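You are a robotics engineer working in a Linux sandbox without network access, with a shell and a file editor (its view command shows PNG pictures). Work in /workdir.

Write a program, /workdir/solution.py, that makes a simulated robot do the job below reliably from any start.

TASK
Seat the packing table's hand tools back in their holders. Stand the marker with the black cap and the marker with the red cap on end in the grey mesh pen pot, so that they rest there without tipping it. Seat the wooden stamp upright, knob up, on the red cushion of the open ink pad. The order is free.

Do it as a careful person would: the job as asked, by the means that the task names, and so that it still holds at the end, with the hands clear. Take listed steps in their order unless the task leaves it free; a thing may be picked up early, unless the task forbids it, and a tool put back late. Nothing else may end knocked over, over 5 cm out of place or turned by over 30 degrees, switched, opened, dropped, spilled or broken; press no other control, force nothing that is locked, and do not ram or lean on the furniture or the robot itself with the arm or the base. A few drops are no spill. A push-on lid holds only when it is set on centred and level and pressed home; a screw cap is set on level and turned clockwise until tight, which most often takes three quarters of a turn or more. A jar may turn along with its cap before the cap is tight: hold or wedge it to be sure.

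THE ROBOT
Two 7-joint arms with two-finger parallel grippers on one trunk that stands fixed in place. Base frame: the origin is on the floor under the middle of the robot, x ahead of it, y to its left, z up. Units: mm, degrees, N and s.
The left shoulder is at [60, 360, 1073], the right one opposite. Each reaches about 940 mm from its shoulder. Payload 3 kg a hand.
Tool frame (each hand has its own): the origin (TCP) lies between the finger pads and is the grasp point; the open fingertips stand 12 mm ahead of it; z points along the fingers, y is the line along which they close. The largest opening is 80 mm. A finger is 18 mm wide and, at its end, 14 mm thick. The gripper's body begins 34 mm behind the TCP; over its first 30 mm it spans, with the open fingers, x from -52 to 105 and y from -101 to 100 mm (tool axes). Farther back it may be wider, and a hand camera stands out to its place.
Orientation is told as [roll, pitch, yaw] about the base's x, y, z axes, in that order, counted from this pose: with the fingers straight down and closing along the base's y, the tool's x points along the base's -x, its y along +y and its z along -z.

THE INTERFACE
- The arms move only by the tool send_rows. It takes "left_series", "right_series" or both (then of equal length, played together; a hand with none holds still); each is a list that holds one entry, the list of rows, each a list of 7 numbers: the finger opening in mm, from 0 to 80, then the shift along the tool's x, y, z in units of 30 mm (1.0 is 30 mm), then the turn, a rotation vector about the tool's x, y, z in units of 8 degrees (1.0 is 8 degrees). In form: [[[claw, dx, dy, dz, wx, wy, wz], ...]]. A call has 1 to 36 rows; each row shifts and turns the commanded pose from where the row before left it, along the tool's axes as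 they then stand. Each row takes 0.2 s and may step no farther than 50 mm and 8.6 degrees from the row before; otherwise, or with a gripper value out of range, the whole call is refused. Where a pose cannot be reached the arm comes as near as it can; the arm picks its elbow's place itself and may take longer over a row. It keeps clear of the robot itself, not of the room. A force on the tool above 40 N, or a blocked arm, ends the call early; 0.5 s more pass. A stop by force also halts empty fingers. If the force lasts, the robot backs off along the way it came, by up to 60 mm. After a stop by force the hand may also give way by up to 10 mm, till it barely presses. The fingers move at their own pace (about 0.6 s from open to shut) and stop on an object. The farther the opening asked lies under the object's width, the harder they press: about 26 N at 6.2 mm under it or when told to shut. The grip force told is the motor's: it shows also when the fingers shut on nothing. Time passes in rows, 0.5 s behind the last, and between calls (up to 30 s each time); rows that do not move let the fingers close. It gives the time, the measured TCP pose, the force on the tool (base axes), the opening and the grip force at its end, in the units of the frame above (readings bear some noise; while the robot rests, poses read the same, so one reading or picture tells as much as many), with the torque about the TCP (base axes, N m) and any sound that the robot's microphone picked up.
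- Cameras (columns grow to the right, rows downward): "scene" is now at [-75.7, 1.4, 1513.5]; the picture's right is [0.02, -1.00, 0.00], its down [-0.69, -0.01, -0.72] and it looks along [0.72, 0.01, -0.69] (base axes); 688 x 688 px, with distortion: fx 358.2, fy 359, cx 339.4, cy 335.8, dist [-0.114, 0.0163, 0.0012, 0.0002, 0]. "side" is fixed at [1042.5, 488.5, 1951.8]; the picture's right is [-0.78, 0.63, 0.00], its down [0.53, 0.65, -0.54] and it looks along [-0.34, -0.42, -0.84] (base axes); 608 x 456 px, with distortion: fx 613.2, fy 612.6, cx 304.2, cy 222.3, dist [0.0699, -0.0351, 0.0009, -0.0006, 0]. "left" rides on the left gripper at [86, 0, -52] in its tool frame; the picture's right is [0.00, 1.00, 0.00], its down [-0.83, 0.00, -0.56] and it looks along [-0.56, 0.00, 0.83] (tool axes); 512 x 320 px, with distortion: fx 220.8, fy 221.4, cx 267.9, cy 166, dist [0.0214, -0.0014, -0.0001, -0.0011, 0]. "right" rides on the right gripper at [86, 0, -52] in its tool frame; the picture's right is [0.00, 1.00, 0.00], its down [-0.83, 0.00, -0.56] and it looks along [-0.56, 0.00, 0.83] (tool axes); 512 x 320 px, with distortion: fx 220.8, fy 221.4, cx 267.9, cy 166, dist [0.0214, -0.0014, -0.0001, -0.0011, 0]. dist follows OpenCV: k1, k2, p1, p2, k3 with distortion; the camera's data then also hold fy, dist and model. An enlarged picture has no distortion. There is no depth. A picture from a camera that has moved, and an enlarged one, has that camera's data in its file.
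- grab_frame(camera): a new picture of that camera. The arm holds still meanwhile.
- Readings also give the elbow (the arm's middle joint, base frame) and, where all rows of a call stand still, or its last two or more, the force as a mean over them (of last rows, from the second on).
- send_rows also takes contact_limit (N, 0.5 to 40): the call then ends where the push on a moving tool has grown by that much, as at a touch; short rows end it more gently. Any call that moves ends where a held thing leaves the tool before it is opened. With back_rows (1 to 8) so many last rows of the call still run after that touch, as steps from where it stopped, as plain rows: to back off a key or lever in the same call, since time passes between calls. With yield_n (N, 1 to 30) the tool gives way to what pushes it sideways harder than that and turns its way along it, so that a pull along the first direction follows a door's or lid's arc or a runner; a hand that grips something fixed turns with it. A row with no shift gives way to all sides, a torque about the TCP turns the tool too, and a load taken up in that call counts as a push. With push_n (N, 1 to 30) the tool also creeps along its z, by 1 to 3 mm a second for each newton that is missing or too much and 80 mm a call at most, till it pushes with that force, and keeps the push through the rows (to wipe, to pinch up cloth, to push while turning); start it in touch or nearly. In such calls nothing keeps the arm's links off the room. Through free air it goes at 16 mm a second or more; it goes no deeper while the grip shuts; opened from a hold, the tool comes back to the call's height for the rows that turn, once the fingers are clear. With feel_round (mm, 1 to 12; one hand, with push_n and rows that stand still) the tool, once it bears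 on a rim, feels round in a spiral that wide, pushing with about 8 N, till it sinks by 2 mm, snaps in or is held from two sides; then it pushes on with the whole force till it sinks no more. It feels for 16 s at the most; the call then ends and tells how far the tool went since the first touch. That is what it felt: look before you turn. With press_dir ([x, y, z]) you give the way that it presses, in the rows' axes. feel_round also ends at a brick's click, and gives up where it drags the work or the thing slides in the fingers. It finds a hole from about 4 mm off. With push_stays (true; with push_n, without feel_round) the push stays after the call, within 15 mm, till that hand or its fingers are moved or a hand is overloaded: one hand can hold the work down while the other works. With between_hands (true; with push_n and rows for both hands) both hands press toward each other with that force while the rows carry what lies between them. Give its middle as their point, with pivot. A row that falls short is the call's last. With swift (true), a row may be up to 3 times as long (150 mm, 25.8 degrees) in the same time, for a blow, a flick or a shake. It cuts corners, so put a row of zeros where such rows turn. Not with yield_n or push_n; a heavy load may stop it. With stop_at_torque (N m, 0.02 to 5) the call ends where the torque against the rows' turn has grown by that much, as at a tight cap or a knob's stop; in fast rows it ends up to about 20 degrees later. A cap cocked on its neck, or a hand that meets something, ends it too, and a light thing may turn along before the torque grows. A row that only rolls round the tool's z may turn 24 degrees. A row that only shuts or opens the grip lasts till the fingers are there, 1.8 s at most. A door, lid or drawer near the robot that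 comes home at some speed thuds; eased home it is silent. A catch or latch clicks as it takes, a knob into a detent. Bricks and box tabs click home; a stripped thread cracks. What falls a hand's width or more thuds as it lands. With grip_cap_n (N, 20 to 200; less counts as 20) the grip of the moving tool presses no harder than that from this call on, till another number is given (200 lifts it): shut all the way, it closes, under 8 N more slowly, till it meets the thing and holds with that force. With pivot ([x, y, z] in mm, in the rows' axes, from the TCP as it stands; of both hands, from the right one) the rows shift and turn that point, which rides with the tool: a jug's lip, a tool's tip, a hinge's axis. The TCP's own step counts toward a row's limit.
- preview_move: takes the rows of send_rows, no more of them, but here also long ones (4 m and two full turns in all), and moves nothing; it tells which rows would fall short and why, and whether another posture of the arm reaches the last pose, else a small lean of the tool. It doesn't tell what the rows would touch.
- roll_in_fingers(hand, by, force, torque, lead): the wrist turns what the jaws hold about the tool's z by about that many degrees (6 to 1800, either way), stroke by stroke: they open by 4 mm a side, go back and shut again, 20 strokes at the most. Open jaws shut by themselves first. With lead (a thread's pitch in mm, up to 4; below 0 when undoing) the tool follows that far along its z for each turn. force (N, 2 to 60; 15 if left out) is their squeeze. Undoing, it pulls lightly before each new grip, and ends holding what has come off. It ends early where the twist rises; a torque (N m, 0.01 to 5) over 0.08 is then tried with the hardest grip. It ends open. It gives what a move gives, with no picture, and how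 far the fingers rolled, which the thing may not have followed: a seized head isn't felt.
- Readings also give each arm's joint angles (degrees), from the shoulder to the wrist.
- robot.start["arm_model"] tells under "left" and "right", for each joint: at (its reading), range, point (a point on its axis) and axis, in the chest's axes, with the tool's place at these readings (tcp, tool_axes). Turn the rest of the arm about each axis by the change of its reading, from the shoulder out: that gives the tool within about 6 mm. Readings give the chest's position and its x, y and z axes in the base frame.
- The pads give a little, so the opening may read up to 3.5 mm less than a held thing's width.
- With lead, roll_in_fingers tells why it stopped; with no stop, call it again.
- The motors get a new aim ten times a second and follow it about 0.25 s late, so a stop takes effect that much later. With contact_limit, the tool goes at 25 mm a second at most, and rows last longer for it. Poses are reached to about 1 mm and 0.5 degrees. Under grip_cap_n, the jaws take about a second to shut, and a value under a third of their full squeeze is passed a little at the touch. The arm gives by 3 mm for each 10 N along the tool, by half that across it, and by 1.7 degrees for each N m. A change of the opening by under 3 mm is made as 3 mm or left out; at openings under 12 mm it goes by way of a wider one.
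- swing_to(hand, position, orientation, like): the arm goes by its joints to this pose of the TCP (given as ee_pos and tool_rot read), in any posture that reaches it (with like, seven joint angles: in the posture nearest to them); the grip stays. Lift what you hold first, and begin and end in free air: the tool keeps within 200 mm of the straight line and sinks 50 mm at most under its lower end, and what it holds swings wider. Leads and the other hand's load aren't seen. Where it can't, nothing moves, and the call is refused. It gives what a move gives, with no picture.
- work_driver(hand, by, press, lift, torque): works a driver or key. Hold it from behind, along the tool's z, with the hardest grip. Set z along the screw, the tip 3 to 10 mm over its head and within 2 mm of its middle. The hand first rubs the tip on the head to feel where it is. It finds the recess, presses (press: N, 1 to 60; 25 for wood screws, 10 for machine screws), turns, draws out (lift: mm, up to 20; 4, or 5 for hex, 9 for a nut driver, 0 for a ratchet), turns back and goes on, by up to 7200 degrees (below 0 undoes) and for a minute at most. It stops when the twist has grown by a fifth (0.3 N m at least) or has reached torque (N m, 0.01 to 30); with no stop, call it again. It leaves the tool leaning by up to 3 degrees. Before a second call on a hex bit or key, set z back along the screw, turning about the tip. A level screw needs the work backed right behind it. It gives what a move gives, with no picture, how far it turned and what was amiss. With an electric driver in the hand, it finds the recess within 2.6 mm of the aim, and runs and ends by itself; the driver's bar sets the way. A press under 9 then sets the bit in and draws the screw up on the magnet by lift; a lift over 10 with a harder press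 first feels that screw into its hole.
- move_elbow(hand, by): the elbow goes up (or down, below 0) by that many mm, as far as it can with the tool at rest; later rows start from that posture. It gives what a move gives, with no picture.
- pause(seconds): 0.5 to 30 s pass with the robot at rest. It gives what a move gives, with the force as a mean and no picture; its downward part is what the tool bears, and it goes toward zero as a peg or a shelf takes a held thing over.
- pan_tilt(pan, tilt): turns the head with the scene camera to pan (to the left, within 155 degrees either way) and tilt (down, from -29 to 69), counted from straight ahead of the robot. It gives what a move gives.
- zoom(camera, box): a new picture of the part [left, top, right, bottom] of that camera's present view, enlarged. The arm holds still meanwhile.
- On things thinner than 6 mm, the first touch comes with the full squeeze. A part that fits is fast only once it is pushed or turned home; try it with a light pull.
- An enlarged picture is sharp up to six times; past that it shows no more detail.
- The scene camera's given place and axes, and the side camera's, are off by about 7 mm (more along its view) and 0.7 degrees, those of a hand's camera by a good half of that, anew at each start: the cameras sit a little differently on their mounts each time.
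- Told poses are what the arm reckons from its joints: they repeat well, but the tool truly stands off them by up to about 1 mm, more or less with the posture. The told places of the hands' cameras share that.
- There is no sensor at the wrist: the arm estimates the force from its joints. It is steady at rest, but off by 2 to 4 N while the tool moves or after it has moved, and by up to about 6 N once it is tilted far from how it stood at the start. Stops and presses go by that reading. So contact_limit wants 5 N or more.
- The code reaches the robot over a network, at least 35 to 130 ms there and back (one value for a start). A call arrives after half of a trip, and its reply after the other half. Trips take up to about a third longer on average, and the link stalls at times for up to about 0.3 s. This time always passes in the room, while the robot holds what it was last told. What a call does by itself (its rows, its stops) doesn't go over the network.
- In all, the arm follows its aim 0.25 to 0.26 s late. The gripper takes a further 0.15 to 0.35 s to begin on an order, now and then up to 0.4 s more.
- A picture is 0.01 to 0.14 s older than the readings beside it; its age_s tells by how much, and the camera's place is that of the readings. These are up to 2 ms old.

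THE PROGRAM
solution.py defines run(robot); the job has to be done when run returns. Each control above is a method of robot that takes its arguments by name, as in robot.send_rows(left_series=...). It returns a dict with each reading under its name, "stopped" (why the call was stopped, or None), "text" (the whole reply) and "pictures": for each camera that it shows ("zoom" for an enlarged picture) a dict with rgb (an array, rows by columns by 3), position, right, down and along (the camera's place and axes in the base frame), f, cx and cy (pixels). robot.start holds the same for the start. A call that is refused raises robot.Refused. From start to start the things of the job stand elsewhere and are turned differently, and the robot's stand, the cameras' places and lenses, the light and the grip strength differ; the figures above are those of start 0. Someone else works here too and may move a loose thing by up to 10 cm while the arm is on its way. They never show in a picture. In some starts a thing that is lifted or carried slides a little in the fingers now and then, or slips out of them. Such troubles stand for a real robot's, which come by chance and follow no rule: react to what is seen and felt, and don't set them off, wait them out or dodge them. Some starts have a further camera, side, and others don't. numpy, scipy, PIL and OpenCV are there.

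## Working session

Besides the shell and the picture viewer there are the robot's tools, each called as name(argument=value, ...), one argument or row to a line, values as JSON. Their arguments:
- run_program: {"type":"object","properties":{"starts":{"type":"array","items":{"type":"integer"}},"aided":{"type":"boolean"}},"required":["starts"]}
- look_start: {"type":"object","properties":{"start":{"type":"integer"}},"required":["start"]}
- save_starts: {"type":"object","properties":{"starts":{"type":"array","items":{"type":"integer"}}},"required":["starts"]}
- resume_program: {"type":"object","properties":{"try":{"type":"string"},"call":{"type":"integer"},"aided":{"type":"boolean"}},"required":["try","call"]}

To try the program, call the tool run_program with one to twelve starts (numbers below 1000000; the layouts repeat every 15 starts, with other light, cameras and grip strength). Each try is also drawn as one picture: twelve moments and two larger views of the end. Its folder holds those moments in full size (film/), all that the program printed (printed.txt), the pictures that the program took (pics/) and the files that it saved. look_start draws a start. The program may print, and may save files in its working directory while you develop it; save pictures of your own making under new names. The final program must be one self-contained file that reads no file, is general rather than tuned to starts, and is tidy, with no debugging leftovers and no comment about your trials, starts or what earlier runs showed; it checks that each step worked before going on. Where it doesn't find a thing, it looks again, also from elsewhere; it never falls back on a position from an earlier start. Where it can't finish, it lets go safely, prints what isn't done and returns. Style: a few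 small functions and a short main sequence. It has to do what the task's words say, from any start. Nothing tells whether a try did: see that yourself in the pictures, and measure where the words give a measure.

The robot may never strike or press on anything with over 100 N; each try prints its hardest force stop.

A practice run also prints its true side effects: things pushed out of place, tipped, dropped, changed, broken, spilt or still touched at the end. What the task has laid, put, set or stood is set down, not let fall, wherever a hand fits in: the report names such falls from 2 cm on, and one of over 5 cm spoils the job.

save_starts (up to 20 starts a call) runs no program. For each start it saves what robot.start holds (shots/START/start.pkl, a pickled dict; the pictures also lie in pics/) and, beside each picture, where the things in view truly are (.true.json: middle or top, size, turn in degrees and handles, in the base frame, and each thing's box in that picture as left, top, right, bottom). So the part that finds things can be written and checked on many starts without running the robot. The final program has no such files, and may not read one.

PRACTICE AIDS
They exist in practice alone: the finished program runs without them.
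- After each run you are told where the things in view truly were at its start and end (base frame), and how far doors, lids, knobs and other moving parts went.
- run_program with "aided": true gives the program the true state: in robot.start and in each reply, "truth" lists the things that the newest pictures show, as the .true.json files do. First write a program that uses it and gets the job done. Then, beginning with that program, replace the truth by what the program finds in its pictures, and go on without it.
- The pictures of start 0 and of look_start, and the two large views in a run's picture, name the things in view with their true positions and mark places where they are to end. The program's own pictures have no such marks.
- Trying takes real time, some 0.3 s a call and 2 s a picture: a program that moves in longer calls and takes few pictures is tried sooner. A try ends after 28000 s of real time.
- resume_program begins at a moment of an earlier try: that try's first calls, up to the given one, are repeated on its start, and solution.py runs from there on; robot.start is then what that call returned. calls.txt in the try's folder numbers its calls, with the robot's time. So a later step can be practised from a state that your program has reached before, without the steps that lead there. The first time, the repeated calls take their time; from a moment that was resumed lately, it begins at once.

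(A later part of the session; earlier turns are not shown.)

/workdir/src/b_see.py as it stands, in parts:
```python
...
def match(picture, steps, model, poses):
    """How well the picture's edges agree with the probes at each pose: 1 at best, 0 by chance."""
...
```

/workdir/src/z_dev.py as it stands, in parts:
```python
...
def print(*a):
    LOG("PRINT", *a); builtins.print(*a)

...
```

run_program(
  starts=[2,7,8,9,10,11,12,13],
  aided=true,
)

```text
start 2: the program ran to its end; ended at 348 s after 262 calls; force stops 0; side effects: none; picture: runs/011_start2/film.png
truly, at the start (base frame, mm): marker pen middle [647.0, 75.0, 769.0], turned -54.0 degrees; pen pot top [783.0, 53.0, 764.0], turned 173.0 degrees; marker pen middle [707.0, -261.0, 769.0], turned 146.0 degrees; inspection stamp middle [649.0, -441.0, 798.0], turned 33.0 degrees; ink pad top [688.0, 280.0, 774.0], turned 96.0 degrees; ink pad middle [652.0, 276.0, 768.0], turned 96.0 degrees; pen pot middle [783.0, 53.0, 809.0], turned 173.0 degrees; blue and white tea cup middle [958.0, 98.0, 794.0], turned -52.0 degrees; blue and white tea cup middle [966.0, 192.0, 794.0], turned 51.0 degrees; blue and white tea cup middle [956.0, 1.0, 794.0], turned 3.0 degrees; blue and white tea cup middle [968.0, 293.0, 794.0], turned 25.0 degrees; gold label sticker middle [895.0, 415.0, 760.0], turned -90.0 degrees
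truly, at the end (base frame, mm): marker pen middle [799.0, 51.0, 831.0], turned 57.0 degrees; pen pot top [783.0, 53.0, 764.0], turned 173.0 degrees; marker pen middle [766.0, 53.0, 831.0], turned 26.0 degrees; inspection stamp middle [686.0, 278.0, 812.0], turned 102.0 degrees; ink pad top [688.0, 279.0, 774.0], turned 96.0 degrees
truly, parts that move: top drawer slides from 0 (shut) to 315 (open) mm: 0 at the start, 0 to 0 on the way, 0 at the end; second drawer slides from 0 (shut) to 315 (open) mm: 0 at the start, 0 to 0 on the way, 0 at the end
STEP stamp right final [ 649. -441.  825.  -30.  -34.  -42.] [688. 278. 839.  21. -40.  27.]
STEP black marker right final [620. 115. 776. -32. -23. 126.] [799.  46. 880.  43. -25.  60.]
Looking again: the black marker slipped out
STEP black marker left relay [682. 132. 773.   0.  -0. -77.] [669. -40. 773.   0.  -0.   0.]
STEP black marker left final [ 646.  -41.  776.   -0.  -45. -180.] [800.  59. 880. -43. -12. -75.]
Looking again: the black marker has been moved
STEP black marker right final [ 647. -107.  776.  -22.  -39.  151.] [799.  46. 880.  39. -23.  60.]
STEP red marker right final [ 668. -236.  776.  -25.  -37.  146.] [763.  52. 880.  -0. -45.   0.]
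Looking again: the red marker slipped out
STEP red marker right relay [772. -55. 773.   0.  -0.  86.] [ 688. -136.  773.    0.   -0.  150.]
Looking again: the red marker slipped out
STEP red marker right relay [749. -60. 773.   0.  -0.  91.] [ 688. -136.  773.    0.   -0.  150.]
STEP red marker right final [ 687. -137.  776.  -22.  -39.  150.] [763.  52. 880.  -0. -45.   0.]
Done: both markers stand in the pot and the stamp sits on the pad.

start 7: the program ran to its end; ended at 173 s after 127 calls; force stops 0; side effects: none; picture: runs/011_start7/film.png
truly, at the start (base frame, mm): marker pen middle [762.0, 40.0, 769.0], turned -154.0 degrees; pen pot top [794.0, -146.0, 764.0], turned -175.0 degrees; marker pen middle [650.0, -184.0, 769.0], turned 30.0 degrees; inspection stamp middle [648.0, -384.0, 798.0], turned -132.0 degrees; ink pad top [661.0, 279.0, 774.0], turned -123.0 degrees; ink pad middle [691.0, 259.0, 768.0], turned -123.0 degrees; pen pot middle [794.0, -146.0, 809.0], turned -175.0 degrees
truly, at the end (base frame, mm): marker pen middle [782.0, -154.0, 831.0], turned 47.0 degrees; pen pot top [794.0, -146.0, 764.0], turned -175.0 degrees; marker pen middle [811.0, -135.0, 831.0], turned -36.0 degrees; inspection stamp middle [660.0, 278.0, 812.0], turned -118.0 degrees; ink pad top [660.0, 278.0, 774.0], turned -123.0 degrees
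truly, parts that move: top drawer slides from 0 (shut) to 315 (open) mm: 0 at the start, 0 to 0 on the way, 0 at the end; check scale tare button slides from 0 (shut) to 2 (open) mm: -0 at the start, -0 to -0 on the way, -0 at the end; second drawer slides from 0 (shut) to 315 (open) mm: 0 at the start, 0 to 0 on the way, 0 at the end
STEP stamp right final [ 646. -384.  825.   16.  -25.   32.] [659. 279. 839.  20. -22.  41.]
STEP red marker left final [ 607. -207.  776.   22.  -39. -151.] [ 805. -135.  880.  -23.  -39.  -30.]
STEP black marker right final [719.  19. 776.  17. -36. 205.] [ 778. -159.  880.   35.  -35.   45.]
Done: both markers stand in the pot and the stamp sits on the pad.

start 8: the program ran to its end; ended at 243 s after 180 calls; force stops 0; side effects: none; picture: runs/011_start8/film.png
truly, at the start (base frame, mm): marker pen middle [614.0, 71.0, 769.0], turned 98.0 degrees; pen pot top [773.0, -31.0, 764.0], turned 140.0 degrees; marker pen middle [641.0, -168.0, 769.0], turned -21.0 degrees; inspection stamp middle [808.0, -443.0, 798.0], turned 101.0 degrees; ink pad top [736.0, 255.0, 774.0], turned -155.0 degrees; ink pad middle [751.0, 222.0, 768.0], turned -155.0 degrees; pen pot middle [773.0, -31.0, 809.0], turned 140.0 degrees
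truly, at the end (base frame, mm): marker pen middle [755.0, -31.0, 831.0], turned 3.0 degrees; pen pot top [773.0, -31.0, 764.0], turned 140.0 degrees; marker pen middle [789.0, -35.0, 831.0], turned 72.0 degrees; inspection stamp middle [732.0, 255.0, 812.0], turned 26.0 degrees; ink pad top [735.0, 255.0, 774.0], turned -155.0 degrees
truly, parts that move: top drawer slides from 0 (shut) to 315 (open) mm: 0 at the start, 0 to 0 on the way, 0 at the end; check scale tare button slides from 0 (shut) to 2 (open) mm: -0 at the start, -0 to -0 on the way, -0 at the end; second drawer slides from 0 (shut) to 315 (open) mm: 0 at the start, 0 to 0 on the way, 0 at the end
STEP stamp right relay [ 808. -443.  825.   -2.  -30.   -4.] [659. -80. 825.   8. -29.  15.]
STEP stamp left final [656. -81. 825.  10. -11.  42.] [734. 254. 839. -12. -10. -50.]
STEP red marker right final [ 596. -151.  776.  -16.  -42.  159.] [789. -38. 880.  43. -12.  75.]
STEP black marker right relay [608.  94. 773.   0.  -0.  99.] [ 710. -228.  773.    0.   -0.  150.]
STEP black marker right final [ 689. -219.  776.  -22.  -39.  151.] [752. -32. 880.  -0. -45.   0.]
Done: both markers stand in the pot and the stamp sits on the pad.

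start 9: the program ran to its end; ended at 206 s after 154 calls; force stops 1, the hardest at 40 N; side effects: none; picture: runs/011_start9/film.png
truly, at the start (base frame, mm): marker pen middle [671.0, -98.0, 769.0], turned -65.0 degrees; pen pot top [627.0, 42.0, 764.0], turned 6.0 degrees; marker pen middle [685.0, -304.0, 769.0], turned 119.0 degrees; inspection stamp middle [765.0, -482.0, 798.0], turned -117.0 degrees; ink pad top [687.0, 236.0, 774.0], turned 75.0 degrees; pen pot middle [627.0, 42.0, 809.0], turned 6.0 degrees; ink pad middle [652.0, 246.0, 768.0], turned 75.0 degrees
truly, at the end (base frame, mm): marker pen middle [644.0, 39.0, 831.0], turned -138.0 degrees; pen pot top [627.0, 42.0, 764.0], turned 6.0 degrees; marker pen middle [610.0, 43.0, 831.0], turned 5.0 degrees; inspection stamp middle [686.0, 240.0, 812.0], turned -106.0 degrees; ink pad top [687.0, 236.0, 774.0], turned 75.0 degrees
truly, parts that move: top drawer slides from 0 (shut) to 315 (open) mm: 0 at the start, 0 to 0 on the way, 0 at the end; check scale tare button slides from 0 (shut) to 2 (open) mm: -0 at the start, -0 to -0 on the way, -0 at the end; second drawer slides from 0 (shut) to 315 (open) mm: 0 at the start, 0 to 0 on the way, 0 at the end
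STEP stamp right final [ 762. -484.  825.   16.  -25.   32.] [686. 239. 839.  21. -21.  44.]
STEP black marker right relay [ 691. -143.  773.   -0.   -0.  114.] [ 709. -160.  773.    0.   -0.  180.]
STEP black marker left final [ 610. -158.  775.    1.  -45. -179.] [ 649.   46.  880.  -32.   32. -135.]
STEP red marker right final [ 659. -263.  776.  -39.  -22.  119.] [605.  41. 880.  -0. -45.   0.]
Done: both markers stand in the pot and the stamp sits on the pad.

start 10: the program ran to its end; ended at 232 s after 171 calls; force stops 1, the hardest at 40 N; side effects: none; picture: runs/011_start10/film.png
truly, at the start (base frame, mm): marker pen middle [752.0, 64.0, 769.0], turned -19.0 degrees; pen pot top [786.0, -36.0, 764.0], turned -98.0 degrees; marker pen middle [735.0, -319.0, 769.0], turned -91.0 degrees; inspection stamp middle [619.0, -253.0, 798.0], turned 64.0 degrees; ink pad top [703.0, 225.0, 774.0], turned -34.0 degrees; ink pad middle [723.0, 255.0, 768.0], turned -34.0 degrees; pen pot middle [786.0, -36.0, 809.0], turned -98.0 degrees
truly, at the end (base frame, mm): marker pen middle [800.0, -36.0, 831.0], turned 68.0 degrees; pen pot top [786.0, -36.0, 764.0], turned -98.0 degrees; marker pen middle [771.0, -35.0, 831.0], turned -8.0 degrees; inspection stamp middle [699.0, 221.0, 812.0], turned 144.0 degrees; ink pad top [702.0, 225.0, 774.0], turned -34.0 degrees
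truly, parts that move: top drawer slides from 0 (shut) to 315 (open) mm: 0 at the start, 0 to 0 on the way, 0 at the end; second drawer slides from 0 (shut) to 315 (open) mm: 0 at the start, 0 to 0 on the way, 0 at the end
STEP black marker right final [705.  79. 776. -15. -42. 160.] [802. -44. 880.  43. -12.  75.]
STEP stamp left final [ 620. -253.  825.  -20.  -23.  -41.] [700. 222. 839.  20. -22.  42.]
STEP red marker right relay [ 738. -295.  773.   -0.   -0.   91.] [ 708. -228.  773.   -0.   -0.  150.]
STEP red marker right final [ 690. -217.  776.  -23.  -39.  150.] [764. -37. 880.  -0. -45.   0.]
Looking again: the red marker has been moved
STEP red marker right final [ 750. -282.  776.  -23.  -38.  149.] [765. -37. 880.  -0. -45.   0.]
Done: both markers stand in the pot and the stamp sits on the pad.

start 11: the program ran to its end; ended at 254 s after 186 calls; force stops 0; side effects: none; picture: runs/011_start11/film.png
truly, at the start (base frame, mm): marker pen middle [662.0, 37.0, 769.0], turned 158.0 degrees; pen pot top [682.0, -75.0, 764.0], turned 147.0 degrees; marker pen middle [713.0, -307.0, 769.0], turned -75.0 degrees; inspection stamp middle [760.0, -424.0, 798.0], turned 133.0 degrees; ink pad top [665.0, 278.0, 774.0], turned -166.0 degrees; pen pot middle [682.0, -75.0, 809.0], turned 147.0 degrees; ink pad middle [674.0, 243.0, 768.0], turned -166.0 degrees
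truly, at the end (base frame, mm): marker pen middle [703.0, -77.0, 831.0], turned 123.0 degrees; pen pot top [682.0, -75.0, 764.0], turned 147.0 degrees; marker pen middle [667.0, -73.0, 831.0], turned -23.0 degrees; inspection stamp middle [669.0, 278.0, 812.0], turned -165.0 degrees; ink pad top [666.0, 278.0, 774.0], turned -166.0 degrees
truly, parts that move: top drawer slides from 0 (shut) to 315 (open) mm: 0 at the start, 0 to 0 on the way, 0 at the end; check scale tare button slides from 0 (shut) to 2 (open) mm: -0 at the start, -0 to -0 on the way, -0 at the end; second drawer slides from 0 (shut) to 315 (open) mm: 0 at the start, 0 to 0 on the way, 0 at the end
STEP stamp right final [ 760. -423.  825.   -8.  -29.  -16.] [667. 276. 839.  21. -22.  44.]
Setting the stamp down anew: there is no place for the stamp as it is held
Setting the stamp down anew: there is no place for the stamp as it is held
Setting the stamp down anew: there is no place for the stamp as it is held
STEP stamp left final [ 697.  118.  824.   -0.   -0. -121.] [ 668.  276.  839.    0.   -0. -136.]
STEP black marker right final [619.  54. 776. -17. -42. 158.] [705. -82. 880.  39.  22. 120.]
STEP red marker right relay [ 703. -260.  773.   -0.   -0.  106.] [ 610. -240.  773.    0.   -0.  180.]
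STEP red marker left final [ 611. -240.  776.    0.  -45. -179.] [664. -74. 880. -12. -43. -15.]
Done: both markers stand in the pot and the stamp sits on the pad.

start 12: the program ran to its end; ended at 269 s after 193 calls; force stops 0; side effects: none; picture: runs/011_start12/film.png
truly, at the start (base frame, mm): marker pen middle [652.0, 155.0, 769.0], turned 44.0 degrees; pen pot top [785.0, 10.0, 764.0], turned -74.0 degrees; marker pen middle [662.0, -217.0, 769.0], turned 178.0 degrees; inspection stamp middle [704.0, -342.0, 798.0], turned 75.0 degrees; ink pad top [728.0, 282.0, 774.0], turned -27.0 degrees; ink pad middle [744.0, 314.0, 768.0], turned -27.0 degrees; pen pot middle [785.0, 10.0, 809.0], turned -74.0 degrees; shipping box middle [975.0, -280.0, 825.0], turned -90.0 degrees
truly, at the end (base frame, mm): marker pen middle [803.0, 12.0, 831.0], turned -77.0 degrees; pen pot top [785.0, 10.0, 764.0], turned -74.0 degrees; marker pen middle [770.0, 0.0, 831.0], turned -39.0 degrees; inspection stamp middle [726.0, 278.0, 812.0], turned 152.0 degrees; ink pad top [728.0, 282.0, 774.0], turned -27.0 degrees
truly, parts that move: top drawer slides from 0 (shut) to 315 (open) mm: 0 at the start, 0 to 0 on the way, 0 at the end; second drawer slides from 0 (shut) to 315 (open) mm: 0 at the start, 0 to 0 on the way, 0 at the end
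STEP black marker left final [ 616.  120.  776.   31.  -33. -137.] [800.  15. 880. -43. -12. -75.]
STEP stamp right relay [ 702. -340.  825.    0.   -0.   42.] [ 691. -120.  825.    0.   -0.   60.]
STEP stamp left final [ 687. -122.  825.   -1.  -30.   -3.] [726. 278. 839.  27. -14.  63.]
STEP red marker left final [ 613. -217.  776.   -1.  -45. -182.] [763.   8. 880.  -0. -45.   0.]
Looking again: the red marker has been moved
STEP red marker right relay [ 650. -319.  773.   -0.    0.    7.] [ 706. -228.  773.    0.    0.  -30.]
STEP red marker right final [ 684. -215.  776.  -22.  -39.  150.] [766.  -3. 880.  22. -39.  30.]
Done: both markers stand in the pot and the stamp sits on the pad.

start 13: the program ran to its end; ended at 175 s after 131 calls; force stops 0; side effects: none; picture: runs/011_start13/film.png
truly, at the start (base frame, mm): marker pen middle [679.0, 34.0, 769.0], turned -125.0 degrees; pen pot top [796.0, -5.0, 764.0], turned -20.0 degrees; marker pen middle [690.0, -265.0, 769.0], turned -1.0 degrees; inspection stamp middle [793.0, -438.0, 798.0], turned -18.0 degrees; ink pad top [767.0, 196.0, 774.0], turned 2.0 degrees; ink pad middle [766.0, 232.0, 768.0], turned 2.0 degrees; pen pot middle [796.0, -5.0, 809.0], turned -20.0 degrees; gold label sticker middle [895.0, 315.0, 760.0], turned -90.0 degrees; gold label sticker middle [895.0, 355.0, 760.0], turned -90.0 degrees; blue and white tea cup middle [968.0, 193.0, 794.0], turned 25.0 degrees; blue and white tea cup middle [966.0, 93.0, 794.0], turned 51.0 degrees; gold label sticker middle [935.0, 315.0, 760.0], turned -90.0 degrees; sticker backing card middle [935.0, 335.0, 760.0], turned -90.0 degrees; gold label sticker middle [935.0, 355.0, 760.0], turned -90.0 degrees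; check scale tare button middle [896.0, 440.0, 779.0], slid to -0.0 (shut 0.0, open 2.0)
truly, at the end (base frame, mm): marker pen middle [812.0, -4.0, 831.0], turned -56.0 degrees; pen pot top [796.0, -5.0, 764.0], turned -20.0 degrees; marker pen middle [778.0, -1.0, 831.0], turned -6.0 degrees; inspection stamp middle [767.0, 196.0, 812.0], turned 0.0 degrees; ink pad top [767.0, 196.0, 774.0], turned 2.0 degrees
truly, parts that move: check scale tare button slides from 0 (shut) to 2 (open) mm: -0 at the start, -0 to -0 on the way, -0 at the end; top drawer slides from 0 (shut) to 315 (open) mm: 0 at the start, 0 to 0 on the way, 0 at the end; second drawer slides from 0 (shut) to 315 (open) mm: 0 at the start, 0 to 0 on the way, 0 at the end
STEP stamp right final [ 789. -438.  825.   18.  -41.   23.] [766. 196. 839.  33. -31.  46.]
STEP black marker left final [ 650.   -6.  776.   37.  -26. -126.] [810.   1. 880. -39. -23. -60.]
STEP red marker left final [ 640. -264.  776.   -0.  -45. -180.] [774.  -5. 880.  -0. -45.   0.]
Done: both markers stand in the pot and the stamp sits on the pad.
```

```bash
cd /workdir && for s in 9 10; do echo == $s; grep -n -B8 -A5 -i 'above\|40 N\|exceed' runs/011_start$s/log.txt | cut -c1-250; grep -n 'stopped' runs/011_start$s/log.txt | cut -c1-260; done; echo; cut -c1-200 runs/011_start11/log.txt | sed -n '/STEP stamp right/,/STEP stamp left/p'
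```

```text
== 9
74-   send_rows right 2  t 87.2 [692.1, -144.3, 910.4] [-0.2, -0.1, 114.4] w 38.0 [  8.  31.  12.  99.  -8.  50. -91.]  
75-   send_rows right 7 8 t 91.7 [691.6, -144.3, 812.7] [0.3, -0.2, 114.4] w 38.0 [  9.  41.  11.  99. -10.  41. -89.]  
76-    fit #38 right f=221 black marker 0.55 [672. -99. 769.] slant 90 err [ 1. -1.  0.]
77-   send_rows right 1  t 92.8 [692.4, -143.1, 812.7] [0.0, 0.3, 115.7] w 38.0 [ 10.  41.  10.  99. -11.  41. -90.]  
78-   send_rows right 3 8 t 95.0 [693.2, -142.9, 772.5] [-0.1, -0.2, 115.7] w 38.0 [ 10.  46.  10.  97. -12.  38. -90.]  
79-   send_rows right 1  t 96.4 [693.3, -142.9, 772.5] [-0.1, -0.2, 115.7] w 19.1 [ 10.  46.  10.  97. -12.  38. -90.]  
80-   send_rows right 14  t 99.8 [708.7, -160.3, 798.4] [0.2, -0.4, 180.0] w 19.1 [  -3.   47.   23.   94.  -24.   44. -149.]  
81-   send_rows right 1  t 100.5 [708.9, -159.3, 799.5] [-0.3, -0.3, 179.9] w 19.1 [  -3.   47.   23.   94.  -24.   44. -149.]  
82:   send_rows right 3 6 t 102.4 [709.4, -159.1, 772.5] [-0.3, 0.1, 179.9] w 19.1 [  -2.   50.   22.   94.  -25.   41. -148.] stopped in row 3 (right hand): the force on the tool passed its limit at 40 N (the reading 
83-   send_rows right 1  t 103.4 [709.4, -159.2, 772.6] [-0.2, 0.1, 179.9] w 38.2 [  -2.   50.   22.   94.  -25.   41. -148.]  
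84-   send_rows right 8  t 105.6 [710.0, -160.0, 1029.6] [-0.3, 0.1, 179.9] w 38.2 [  -8.   28.   31.   90.  -15.   66. -154.]  
85-   send_rows right 1  t 107.2 [709.6, -159.8, 1030.3] [-0.3, 0.1, 179.9] w 79.4 [  -8.   28.   31.   90.  -15.   66. -154.]  
86-   swing_to right 0  t 110.2 [429.8, -470.7, 1129.9] [0.1, -11.9, 39.9] w 79.4 [-13. -35.  -7. 145.   7.  64. -62.]  
87-    fit #41 scene f=1399 carton 0.44 [ 870. -333.  760.] slant 0 err 
59:   send_rows right 3 6 t 70.6 [686.3, 239.5, 839.4] [0.6, -30.1, 43.4] w 28.6 [ 54.  69. -17.  56.  27.  28. -13.] stopped in row 3 (right hand): the force on the tool changed by as much as was asked; the  
82:   send_rows right 3 6 t 102.4 [709.4, -159.1, 772.5] [-0.3, 0.1, 179.9] w 19.1 [  -2.   50.   22.   94.  -25.   41. -148.] stopped in row 3 (right hand): the force on the tool passed its limit at 40 N (the reading 
108:   send_rows left 9 6 t 144.4 [649.4, 46.4, 881.5] [1.2, -46.4, -135.4] w 16.2 [ -25.   71.   65.   81.  -17.   74. -104.] stopped in row 9 (left hand): the force on the tool changed by as much as was asked; the c 
134:   send_rows right 12 6 t 191.8 [603.0, 41.6, 879.9] [1.6, -44.8, -1.4] w 19.6 [ 14.  33.  26. 111. -98.  35. 118.] stopped in row 12 (right hand): the force on the tool changed by as much as was asked; the 
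== 10
100-   send_rows right 1  t 136.9 [737.8, -292.9, 909.0] [0.0, 0.2, 90.2] w 37.6 [  2.  33.   4.  96.  -3.  51. -83.]  
101-   send_rows right 7 8 t 141.4 [737.5, -293.8, 812.8] [0.0, -0.2, 89.9] w 37.6 [  2.  43.   4.  95.  -4.  42. -82.]  
102-    fit #51 right f=221 red marker 0.66 [ 737. -318.  769.] slant 90 err [2. 1. 0.]
103-   send_rows right 1  t 142.7 [737.7, -292.6, 813.2] [0.0, -0.2, 89.9] w 37.6 [  2.  43.   4.  95.  -4.  42. -82.]  
104-   send_rows right 3 8 t 144.9 [737.3, -293.8, 772.7] [0.1, 0.3, 90.4] w 37.6 [  2.  47.   4.  94.  -5.  39. -82.]  
105-   send_rows right 1  t 146.1 [737.4, -293.8, 772.6] [0.1, 0.3, 90.4] w 15.6 [  2.  47.   4.  94.  -4.  39. -82.]  
106-   send_rows right 13  t 149.3 [708.6, -227.6, 798.4] [0.0, 0.4, 149.7] w 15.6 [  -3.   43.   16.  100.  -18.   39. -127.]  
107-   send_rows right 1  t 150.1 [708.6, -227.6, 798.3] [0.0, 0.4, 150.2] w 15.6 [  -3.   43.   16.  100.  -18.   39. -128.]  
108:   send_rows right 3 6 t 152.1 [708.3, -227.9, 772.7] [0.0, 0.4, 150.2] w 15.6 [  -3.   46.   15.   99.  -19.   37. -127.] stopped in row 3 (right hand): the force on the tool passed its limit at 40 N (the reading 
109-   send_rows right 1  t 153.3 [708.3, -227.9, 772.7] [0.0, 0.4, 150.2] w 37.6 [  -3.   46.   15.   99.  -19.   37. -127.]  
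110-   send_rows right 8  t 155.5 [708.6, -228.6, 1029.7] [0.0, 0.3, 150.2] w 37.6 [  -8.   23.   23.   95.  -10.   64. -132.]  
111-   send_rows right 1  t 157.2 [708.4, -228.3, 1030.0] [0.0, 0.4, 150.2] w 79.4 [  -8.   23.   23.   95.  -10.   64. -132.]  
112-   swing_to right 0  t 159.8 [429.8, -470.4, 1130.0] [0.1, -12.1, 39.7] w 79.4 [-13. -35.  -7. 145.   7.  64. -62.]  
113-    fit #54 scene f=1387 carton 0.48 [ 868. -330.  760.] slant 0 err 
59:   send_rows right 9 6 t 79.5 [802.3, -44.9, 881.8] [0.8, -45.8, 74.4] w 16.1 [-22.  74.  60.  78. -23.  31. -59.] stopped in row 9 (right hand): the force on the tool changed by as much as was asked; the  
85:   send_rows left 3 6 t 119.2 [698.3, 219.7, 838.3] [-1.5, -32.0, 39.3] w 28.3 [ 32.  35. -20. 114. -47.  20.  99.] stopped in row 3 (left hand): the force on the tool changed by as much as was asked; the c 
108:   send_rows right 3 6 t 152.1 [708.3, -227.9, 772.7] [0.0, 0.4, 150.2] w 15.6 [  -3.   46.   15.   99.  -19.   37. -127.] stopped in row 3 (right hand): the force on the tool passed its limit at 40 N (the reading 
151:   send_rows right 12 6 t 218.6 [764.5, -37.8, 881.4] [0.5, -45.3, -1.0] w 16.0 [  7.  46.  20.  90. -92.  26.  98.] stopped in row 12 (right hand): the force on the tool changed by as much as was asked; the 

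PRINT STEP stamp right final [ 760. -423.  825.   -8.  -29.  -16.] [667. 276. 839.  21. -22.  44.]
   send_rows right 16  t 53.1 [691.9, -404.4, 919.2] [-0.5, -30.3, -16.0] w 51.9 [ -7.  20.  -1. 125. -44.   6.  51.]  
    fit #24 right f=221 stamp 0.41 [ 758. -423.  798.] slant 0 err [-2.  1. -0.]
   send_rows right 2  t 54.8 [757.7, -422.5, 917.8] [-0.1, -29.5, -16.0] w 51.9 [-14.  29.   7. 112. -35.  12.  40.]  
   send_rows right 4 8 t 57.6 [758.2, -422.3, 864.6] [0.4, -30.0, -16.3] w 51.9 [-10.  36.   1. 110. -41.   6.  47.]  
    fit #25 right f=221 stamp 0.43 [ 760. -423.  798.] slant 0 err [ 0.  1. -0.]
   send_rows right 1  t 59.2 [759.6, -423.9, 865.0] [-0.2, -30.1, -16.1] w 51.9 [ -9.  36.   1. 110. -41.   6.  47.]  
   send_rows right 3 8 t 61.4 [759.7, -421.8, 824.6] [-0.2, -30.2, -16.0] w 51.9 [ -5.  41.  -4. 108. -42.   3.  50.]  
   send_rows right 1  t 63.2 [759.9, -422.3, 824.9] [0.3, -30.1, -16.3] w 28.3 [ -6.  41.  -3. 108. -42.   2.  50.]  
   send_rows right 30  t 69.8 [664.9, 276.1, 854.1] [-0.2, -30.3, 43.9] w 28.3 [ 33.  72.  27.  49. -40.  34.  19.]  
    fit #26 right f=221 stamp HELD 0.51 [665. 276. 825.] slant 3 err [-1. -0. -3.]
   send_rows right 1  t 71.2 [664.1, 276.4, 853.9] [-0.1, -30.3, 43.8] w 28.3 [ 33.  72.  27.  50. -40.  34.  19.]  
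PRINT Setting the stamp down anew: there is no place for the stamp as it is held
   send_rows right 1  t 72.0 [664.2, 276.4, 853.9] [-0.1, -30.3, 43.8] w 28.3 [ 33.  72.  27.  50. -40.  34.  19.]  
PRINT Setting the stamp down anew: there is no place for the stamp as it is held
   send_rows right 1  t 72.9 [664.2, 276.4, 853.9] [-0.1, -30.3, 43.8] w 28.3 [ 33.  72.  27.  50. -40.  34.  19.]  
PRINT Setting the stamp down anew: there is no place for the stamp as it is held
   send_rows right 8  t 75.1 [695.1, 122.4, 857.7] [-1.6, -26.8, 59.8] w 28.3 [  7.  59.  38.  81. -40.  27.  -5.]  
    fit #27 right f=221 stamp HELD 0.55 [695. 120. 829.] slant 3 err [-1.  1. -2.]
   send_rows right 3  t 76.9 [696.4, 121.0, 849.6] [1.8, -27.7, 58.6] w 28.3 [  5.  61.  40.  81. -38.  27.  -8.]  
   send_rows right 1  t 77.8 [696.2, 121.3, 849.7] [1.8, -27.7, 59.1] w 28.3 [  5.  62.  40.  80. -38.  27.  -8.]  
   send_rows right 3 6 t 79.8 [696.0, 121.5, 825.5] [1.8, -27.7, 59.1] w 28.3 [  6.  64.  39.  79. -38.  25.  -8.] stopped in row 3 (right hand): the force on the tool changed by as much as was asked;
   send_rows right 1  t 81.0 [696.0, 121.4, 825.5] [1.8, -27.7, 59.1] w 52.4 [  6.  64.  39.  79. -38.  25.  -8.]  
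   send_rows right 6  t 82.8 [697.1, 119.9, 1029.7] [1.8, -27.7, 59.1] w 52.4 [ -1.  48.  50.  80. -30.  42. -10.]  
   send_rows right 1  t 84.2 [696.9, 120.3, 1030.0] [1.8, -27.7, 59.1] w 79.9 [ -1.  48.  50.  80. -30.  42. -10.]  
   swing_to right 0  t 87.4 [429.2, -470.1, 1130.1] [0.0, -12.0, 39.9] w 79.9 [-13. -35.  -7. 145.   7.  64. -62.]  
    fit #30 scene f=1372 carton 0.49 [ 868. -330.  760.] slant 0 err 
    fit #31 scene f=2735 pad 0.79 [668. 276. 774.] slant 0 err [ 3. -2.  0.]
    fit #32 scene f=2708 pot 0.67 [686. -76. 809.] slant 0 err 
    fit #33 scene f=2729 stamp 0.58 [697. 118. 797.] slant 0 err [ 2. -1. -1.]
    fit #34 scene f=2893 red marker 0.80 [ 716. -307.  769.] slant 90 err [3. 0. 0.]
    fit #35 scene f=2729 black marker 0.70 [664.  36. 769.] slant 90 err [ 2. -1.  0.]
SURVEY {'carton': ([868.0, -330.0, 760.0], 0), 'pad': ([668.0, 276.0, 760.0], 0), 'pot': ([686.0, -76.0, 809.0], 0), 'stamp': ([697.0, 118.0, 797.0], 0), 'red marker': ([716.0, -307.0, 769.0], 90), 'b
PRINT STEP stamp left final [ 697.  118.  824.   -0.   -0. -121.] [ 668.  276.  839.    0.   -0. -136.]
```

```bash
cd /workdir && cat > dev/stats.py <<'EOF'
import sys,glob,re,collections,numpy as np
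S=collections.defaultdict(list)
for f in sorted(glob.glob(f'/workdir/runs/{sys.argv[1]}/log.txt')):
    nsurvey=0
    for l in open(f):
        if l.startswith('SURVEY'): nsurvey+=1
        m=re.match(r'\s+fit #(\d+) (\w+) f=(\d+) ([a-z ]+?)( HELD)? (-?[\d.]+) \[(.*?)\] slant (\d+) err ?(.*)',l)
        if not m: continue
        i,cam,fo,name,held,sc,pos,sl,err=m.groups()
        e=np.linalg.norm([float(v) for v in err.strip('[] \n').split()]) if err.strip() else np.nan
        kind=('head' if cam=='scene' else 'hand')+(' zoom' if int(fo)>(900 if cam=='scene' else 240) else '')+(held or '')+(' precal' if nsurvey==0 and cam=='scene' else '')
        S[name,kind].append((float(sc),e,f.split('/')[-2]+' #'+i))
for k in sorted(S):
    v=S[k]; sc=np.array([x[0] for x in v]); e=np.array([x[1] for x in v]); lim=50 if 'precal' in k[1] else 15
    ok=~(e>lim)
    print(f"{k[0]:13s}{k[1]:18s} n={ok.sum():3d} score min {sc[ok].min() if ok.any() else 0:.2f} med {np.median(sc[ok]) if ok.any() else 0:.2f}", "err med %.1f max %.1f"%(np.nanmedian(e[ok]),np.nanmax(e[ok])) if np.isfinite(e[ok]).any() else '',
          '| low:',[x[2][4:] for x in v if x[0]<.38 and not x[1]>lim][:4],'| false:',sorted([(x[0],x[2][4:]) for x in v if x[1]>lim])[::-1][:3])
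EOF
python dev/stats.py '011*'
```

```text
black marker hand               n= 34 score min 0.55 med 0.72 err med 2.0 max 4.1 | low: [] | false: []
black marker hand HELD          n=  8 score min 0.59 med 0.66 err med 3.2 max 3.6 | low: [] | false: []
black marker hand zoom          n=  5 score min 0.62 med 0.71 err med 9.0 max 14.6 | low: [] | false: []
black marker head               n=  1 score min 0.34 med 0.34 err med 7.8 max 7.8 | low: ['start9 #66'] | false: [(0.37, 'start2 #117'), (0.37, 'start13 #56'), (0.37, 'start10 #76')]
black marker head precal        n=  8 score min 0.61 med 0.69 err med 11.8 max 19.2 | low: [] | false: []
black marker head zoom          n= 46 score min 0.25 med 0.68 err med 2.2 max 11.5 | low: ['start10 #82', 'start9 #72', 'start9 #73'] | false: [(0.41, 'start2 #123'), (0.39, 'start2 #124'), (0.39, 'start13 #63')]
black marker head zoom precal   n=  8 score min 0.63 med 0.68 err med 12.6 max 18.2 | low: [] | false: []
carton       head precal        n=  8 score min 0.46 med 0.52  | low: [] | false: []
carton       head zoom          n= 48 score min 0.42 med 0.47  | low: [] | false: []
carton       head zoom precal   n=  8 score min 0.36 med 0.46  | low: ['start9 #4'] | false: []
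fingers      hand HELD          n= 16 score min 0.91 med 0.94  | low: [] | false: []
pad          hand               n=  8 score min 0.82 med 0.84 err med 3.0 max 5.4 | low: [] | false: []
pad          head precal        n=  8 score min 0.81 med 0.83 err med 13.2 max 19.2 | low: [] | false: []
pad          head zoom          n= 52 score min 0.32 med 0.75 err med 2.8 max 5.0 | low: ['start9 #28'] | false: [(0.23, 'start2 #28'), (0.21, 'start10 #41'), (0.14, 'start13 #28')]
pad          head zoom precal   n=  8 score min 0.65 med 0.82 err med 12.6 max 21.2 | low: [] | false: []
pot          hand               n=  8 score min 0.56 med 0.62 err med 1.8 max 4.0 | low: [] | false: []
pot          head precal        n=  8 score min 0.58 med 0.61  | low: [] | false: []
pot          head zoom          n= 64 score min 0.49 med 0.56 err med 2.2 max 4.1 | low: [] | false: []
pot          head zoom precal   n=  8 score min 0.49 med 0.53  | low: [] | false: []
red marker   hand               n= 40 score min 0.46 med 0.74 err med 2.2 max 4.1 | low: [] | false: []
red marker   hand HELD          n=  8 score min 0.65 med 0.68 err med 2.4 max 3.6 | low: [] | false: []
red marker   hand zoom          n=  1 score min 0.72 med 0.72 err med 1.4 max 1.4 | low: [] | false: []
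red marker   head               n=  1 score min 0.66 med 0.66 err med 1.7 max 1.7 | low: [] | false: [(0.27, 'start8 #77')]
red marker   head precal        n=  8 score min 0.64 med 0.70 err med 12.3 max 29.4 | low: [] | false: []
red marker   head zoom          n= 48 score min 0.24 med 0.78 err med 2.2 max 5.7 | low: ['start8 #82'] | false: [(0.19, 'start2 #88'), (0.18, 'start8 #83')]
red marker   head zoom precal   n=  8 score min 0.56 med 0.72 err med 14.2 max 29.3 | low: [] | false: []
stamp        hand               n= 30 score min 0.37 med 0.47 err med 1.4 max 3.0 | low: ['start11 #36'] | false: []
stamp        hand HELD          n= 12 score min 0.50 med 0.55 err med 2.4 max 4.1 | low: [] | false: []
stamp        head precal        n=  8 score min 0.50 med 0.60 err med 14.2 max 32.6 | low: [] | false: []
stamp        head zoom          n= 48 score min 0.50 med 0.59 err med 2.2 max 5.4 | low: [] | false: []
stamp        head zoom precal   n=  8 score min 0.48 med 0.58 err med 14.6 max 31.8 | low: [] | false: []
```

```bash
cd /workdir && cat dev/make.sh && wc -l src/*.py && cat src/a_head.py
```

```text
cd /workdir
if [ "$1" = final ]; then cat src/[a-d]_*.py > solution.py; else cat src/[a-d]_*.py src/z_dev.py > solution.py; fi
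python -m py_compile solution.py && wc solution.py; rm -rf __pycache__
  215 src/a_head.py
  324 src/b_see.py
  190 src/c_plan.py
  110 src/d_steps.py
   62 src/z_dev.py
  901 total
"""Stand both markers in the pen pot and seat the stamp on the ink pad.

Poses are 4x4 matrices in the base frame, in mm. Things are found by fitting their known shapes
to camera pictures. A thing that no single grip can take to its holder is first laid down at a
handier spot. After every move, good or bad, the table is surveyed anew.
"""
import functools
import itertools

import cv2
import numpy as np
from scipy.optimize import least_squares
from scipy.spatial.transform import Rotation
from scipy.special import expit

TABLE = 760.0
POT_RADIUS, POT_FLOOR, POT_RIM = 40.0, 4.0, 98.0
CUSHION, CUSHION_TOP = (48.0, 29.0), 14.0       # half length and width; height
PAD = (55.0, 36.0)                              # half length and width; its lid lies beside it, along y
MARKER_HALF, MARKER_RADIUS = 67.5, 9.0          # a marker's z runs from its middle to its cap
BLOCK, BLOCK_TOP = (28.7, 16.0), 20.6           # the stamp's z runs from its face to its knob
KNOB, KNOB_RADIUS, STAMP_TOP = 64.0, 14.3, 75.5
CARTON = (221.0, 351.0, 130.0)                  # its origin is the middle of its front foot line
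MARKERS = ("red marker", "black marker")
THINGS = ("carton", "pad", "pot", "stamp", *MARKERS)
HOLDER = {"red marker": "pot", "black marker": "pot", "stamp": "pad"}

SIDE = {"left": 1, "right": -1}
FINGERS_DOWN = np.diag([-1.0, 1.0, -1.0, 1.0])
TRAVEL = TABLE + 270                            # an empty hand clears everything at this height
FAINT, SURE = 0.3, 0.48                         # how well a shape must match a picture
RELAY = 3.0                                     # the planning cost of putting a thing down on the way


class Trouble(Exception):
    """A step did not go as planned."""


# ---------------------------------------------------------------- geometry

def stack(*columns):
    return np.stack(np.broadcast_arrays(*columns), -1).astype(float)


def grid(*axes):
    return np.array(list(itertools.product(*axes)), float)


def batches(items, size):
    return np.array_split(items, len(items) // size + 1)


def without(world, name):
    return {other: pose for other, pose in world.items() if other != name}


def dot(a, b):
    return np.einsum("...i,...i", a, b)


def unit(v):
    return v / np.sqrt(dot(v, v) + 1e-18)[..., None]


def heading(v):
    return np.degrees(np.arctan2(v[..., 1], v[..., 0]))


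def shift(x=0, y=0, z=0):
    offset = stack(x, y, z)
    poses = np.tile(np.eye(4), offset.shape[:-1] + (1, 1))
    poses[..., :3, 3] = offset
    return poses


def turn(x=0, y=0, z=0):
    """Poses turned by these rotation vectors, in degrees."""
    vectors = stack(x, y, z)
    poses = np.tile(np.eye(4), (vectors.size // 3, 1, 1))
    poses[:, :3, :3] = Rotation.from_rotvec(vectors.reshape(-1, 3), degrees=True).as_matrix()
    return poses.reshape(*vectors.shape[:-1], 4, 4)


def spun(poses, degrees):
    """The poses turned about the vertical through their origins."""
    origins = shift(*poses[..., :3, 3].T)
    return origins @ turn(z=degrees) @ np.linalg.inv(origins) @ poses


def swing(start, end):
    """The shortest turn from one direction to another."""
    return turn(*Rotation.align_vectors([end], [start])[0].as_rotvec(degrees=True))


def apply(poses, points):
    return np.asarray(points, float) @ np.swapaxes(poses[..., :3, :3], -1, -2) + poses[..., None, :3, 3]


def distance(poses, other):
    return np.linalg.norm(poses[..., :2, 3] - other[..., :2, 3], axis=-1)


def ring(radius, z, count=24):
    angles = np.arange(count) * 2 * np.pi / count
    return stack(radius * np.cos(angles), radius * np.sin(angles), z)


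def slant(poses):
    """The angle between the poses' z and the vertical, either way up."""
    return np.degrees(np.arccos(np.minimum(abs(poses[..., 2, 2]), 1)))


def middle_of(name, pose):
    return pose[:3, 3] + pose[:3, 2] * {"stamp": STAMP_TOP / 2, "pot": POT_RIM / 2}.get(name, 0)


def shoulder(hand):
    return np.array([60.0, 360.0 * SIDE[hand], 1073.0])


def easy_yaw(hand, tools):
    """The tool's yaw at which the wrist is in the middle of its range."""
    return heading(tools[..., :3, 3] - shoulder(hand)) - 45 * SIDE[hand]


def to_coords(hand, tools):
    """Tool poses as [x, y, z, tilt about x, tilt about y, yaw], with the yaw that the wrist can make."""
    up = -tools[..., :3, 2]
    tilt = unit(stack(-up[..., 1], up[..., 0])) * np.degrees(np.arccos(np.clip(up[..., 2:], -1, 1)))
    yaw = heading((turn(-tilt[..., 0], -tilt[..., 1]) @ tools @ FINGERS_DOWN)[..., :3, 0])
    middle = easy_yaw(hand, tools)
    return np.concatenate([tools[..., :3, 3], tilt, stack(middle + (yaw - middle + 180) % 360 - 180)], -1)


def to_pose(coords):
    x, y, z, tilt_x, tilt_y, yaw = np.moveaxis(coords, -1, 0)
    return shift(x, y, z) @ turn(tilt_x, tilt_y) @ turn(z=yaw) @ FINGERS_DOWN


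def at_height(coords, z):
    return np.array([*coords[:2], z, *coords[3:]])


def between(start, end, mm, degrees):
    """Tool coordinates from start to end, in steps no longer than mm and degrees."""
    leg = end - start
    size = max(np.linalg.norm(leg[:3]) / mm, (np.linalg.norm(leg[3:5]) + abs(leg[5])) / degrees)
    return np.linspace(start, end, int(size) + 2)


# ---------------------------------------------------------------- arms

class Arm:
    def __init__(self, robot, hand):
        self.robot, self.hand, self.state, self.claw = robot, hand, robot.start, 80.0

    @property
    def pose(self):
        roll, pitch, yaw = self.state[self.hand + "_tool_rot"]
        return shift(*self.state[self.hand + "_ee_pos"]) @ turn(z=yaw) @ turn(y=pitch) @ turn(roll) @ FINGERS_DOWN

    @property
    def coords(self):
        return to_coords(self.hand, self.pose)

    @property
    def holding(self):
        return self.claw == 0 and self.state[self.hand + "_gripper_width"] > 10

    def rows(self, way, mm, degrees):
        """Rows along straight legs through these tool coordinates."""
        legs = [between(a, b, mm, degrees)[1:] for a, b in itertools.pairwise([self.coords, *way])]
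        poses = to_pose(np.vstack([self.coords, *legs]))
        steps = np.linalg.inv(poses[:-1]) @ poses[1:]
        turns = Rotation.from_matrix(steps[:, :3, :3]).as_rotvec(degrees=True)
        return np.column_stack([np.full(len(steps), self.claw), steps[:, :3, 3] / 30, turns / 8]).tolist()

    def send(self, rows, **options):
        """Play the rows; tell why they were stopped, if they were."""
        for first in range(0, len(rows), 36):
            self.state = self.robot.send_rows(**{self.hand + "_series": [rows[first:first + 36]]}, **options)
            if self.state["stopped"]:
                return self.state["stopped"]
        return None

    def reaches(self, way):
        rows = self.rows(way, 400, 30)
        return len(rows) <= 36 and "fall short" not in self.robot.preview_move(**{self.hand + "_series": [rows]})["text"]

    def move(self, *way):
        stopped = self.send(self.rows(way, 35, 7))
        if stopped or abs(self.coords - way[-1]).max() > 8:
            raise Trouble(f"the {self.hand} arm did not get there: {stopped or 'out of reach'}")

    def lower(self, end, beyond, force):
        """Line up over these coordinates and feel the way down to them, or a little beyond, till a touch."""
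        self.move(at_height(end, self.coords[2]))
        self.send(self.rows([at_height(end, end[2] - beyond)], 15, 4), contact_limit=force)
        if self.coords[2] > end[2] + 5 + beyond / 2 or np.linalg.norm(self.coords[:2] - end[:2]) > 8:
            raise Trouble(f"the {self.hand} hand was stopped on its way down")

    def grip(self, claw):
        self.claw = claw
        self.send([[claw, 0, 0, 0, 0, 0, 0]])

    def park(self, y=470):
        """Rise and go to a rest from which the hand's camera overlooks the table."""
        self.send(self.rows([at_height(self.coords, max(self.coords[2], TRAVEL))], 35, 7))
        self.grip(80)
        rest = [430, y * SIDE[self.hand], 1130]
        try:
            self.state = self.robot.swing_to(hand=self.hand, position=rest, orientation=[0, -12, -40 * SIDE[self.hand]],
                                             like=[-18, -30, 0, 142, 0, 60, -58])
        except self.robot.Refused:
            self.send(self.rows([[*rest, 0, 0, -40 * SIDE[self.hand]]], 35, 7))
```

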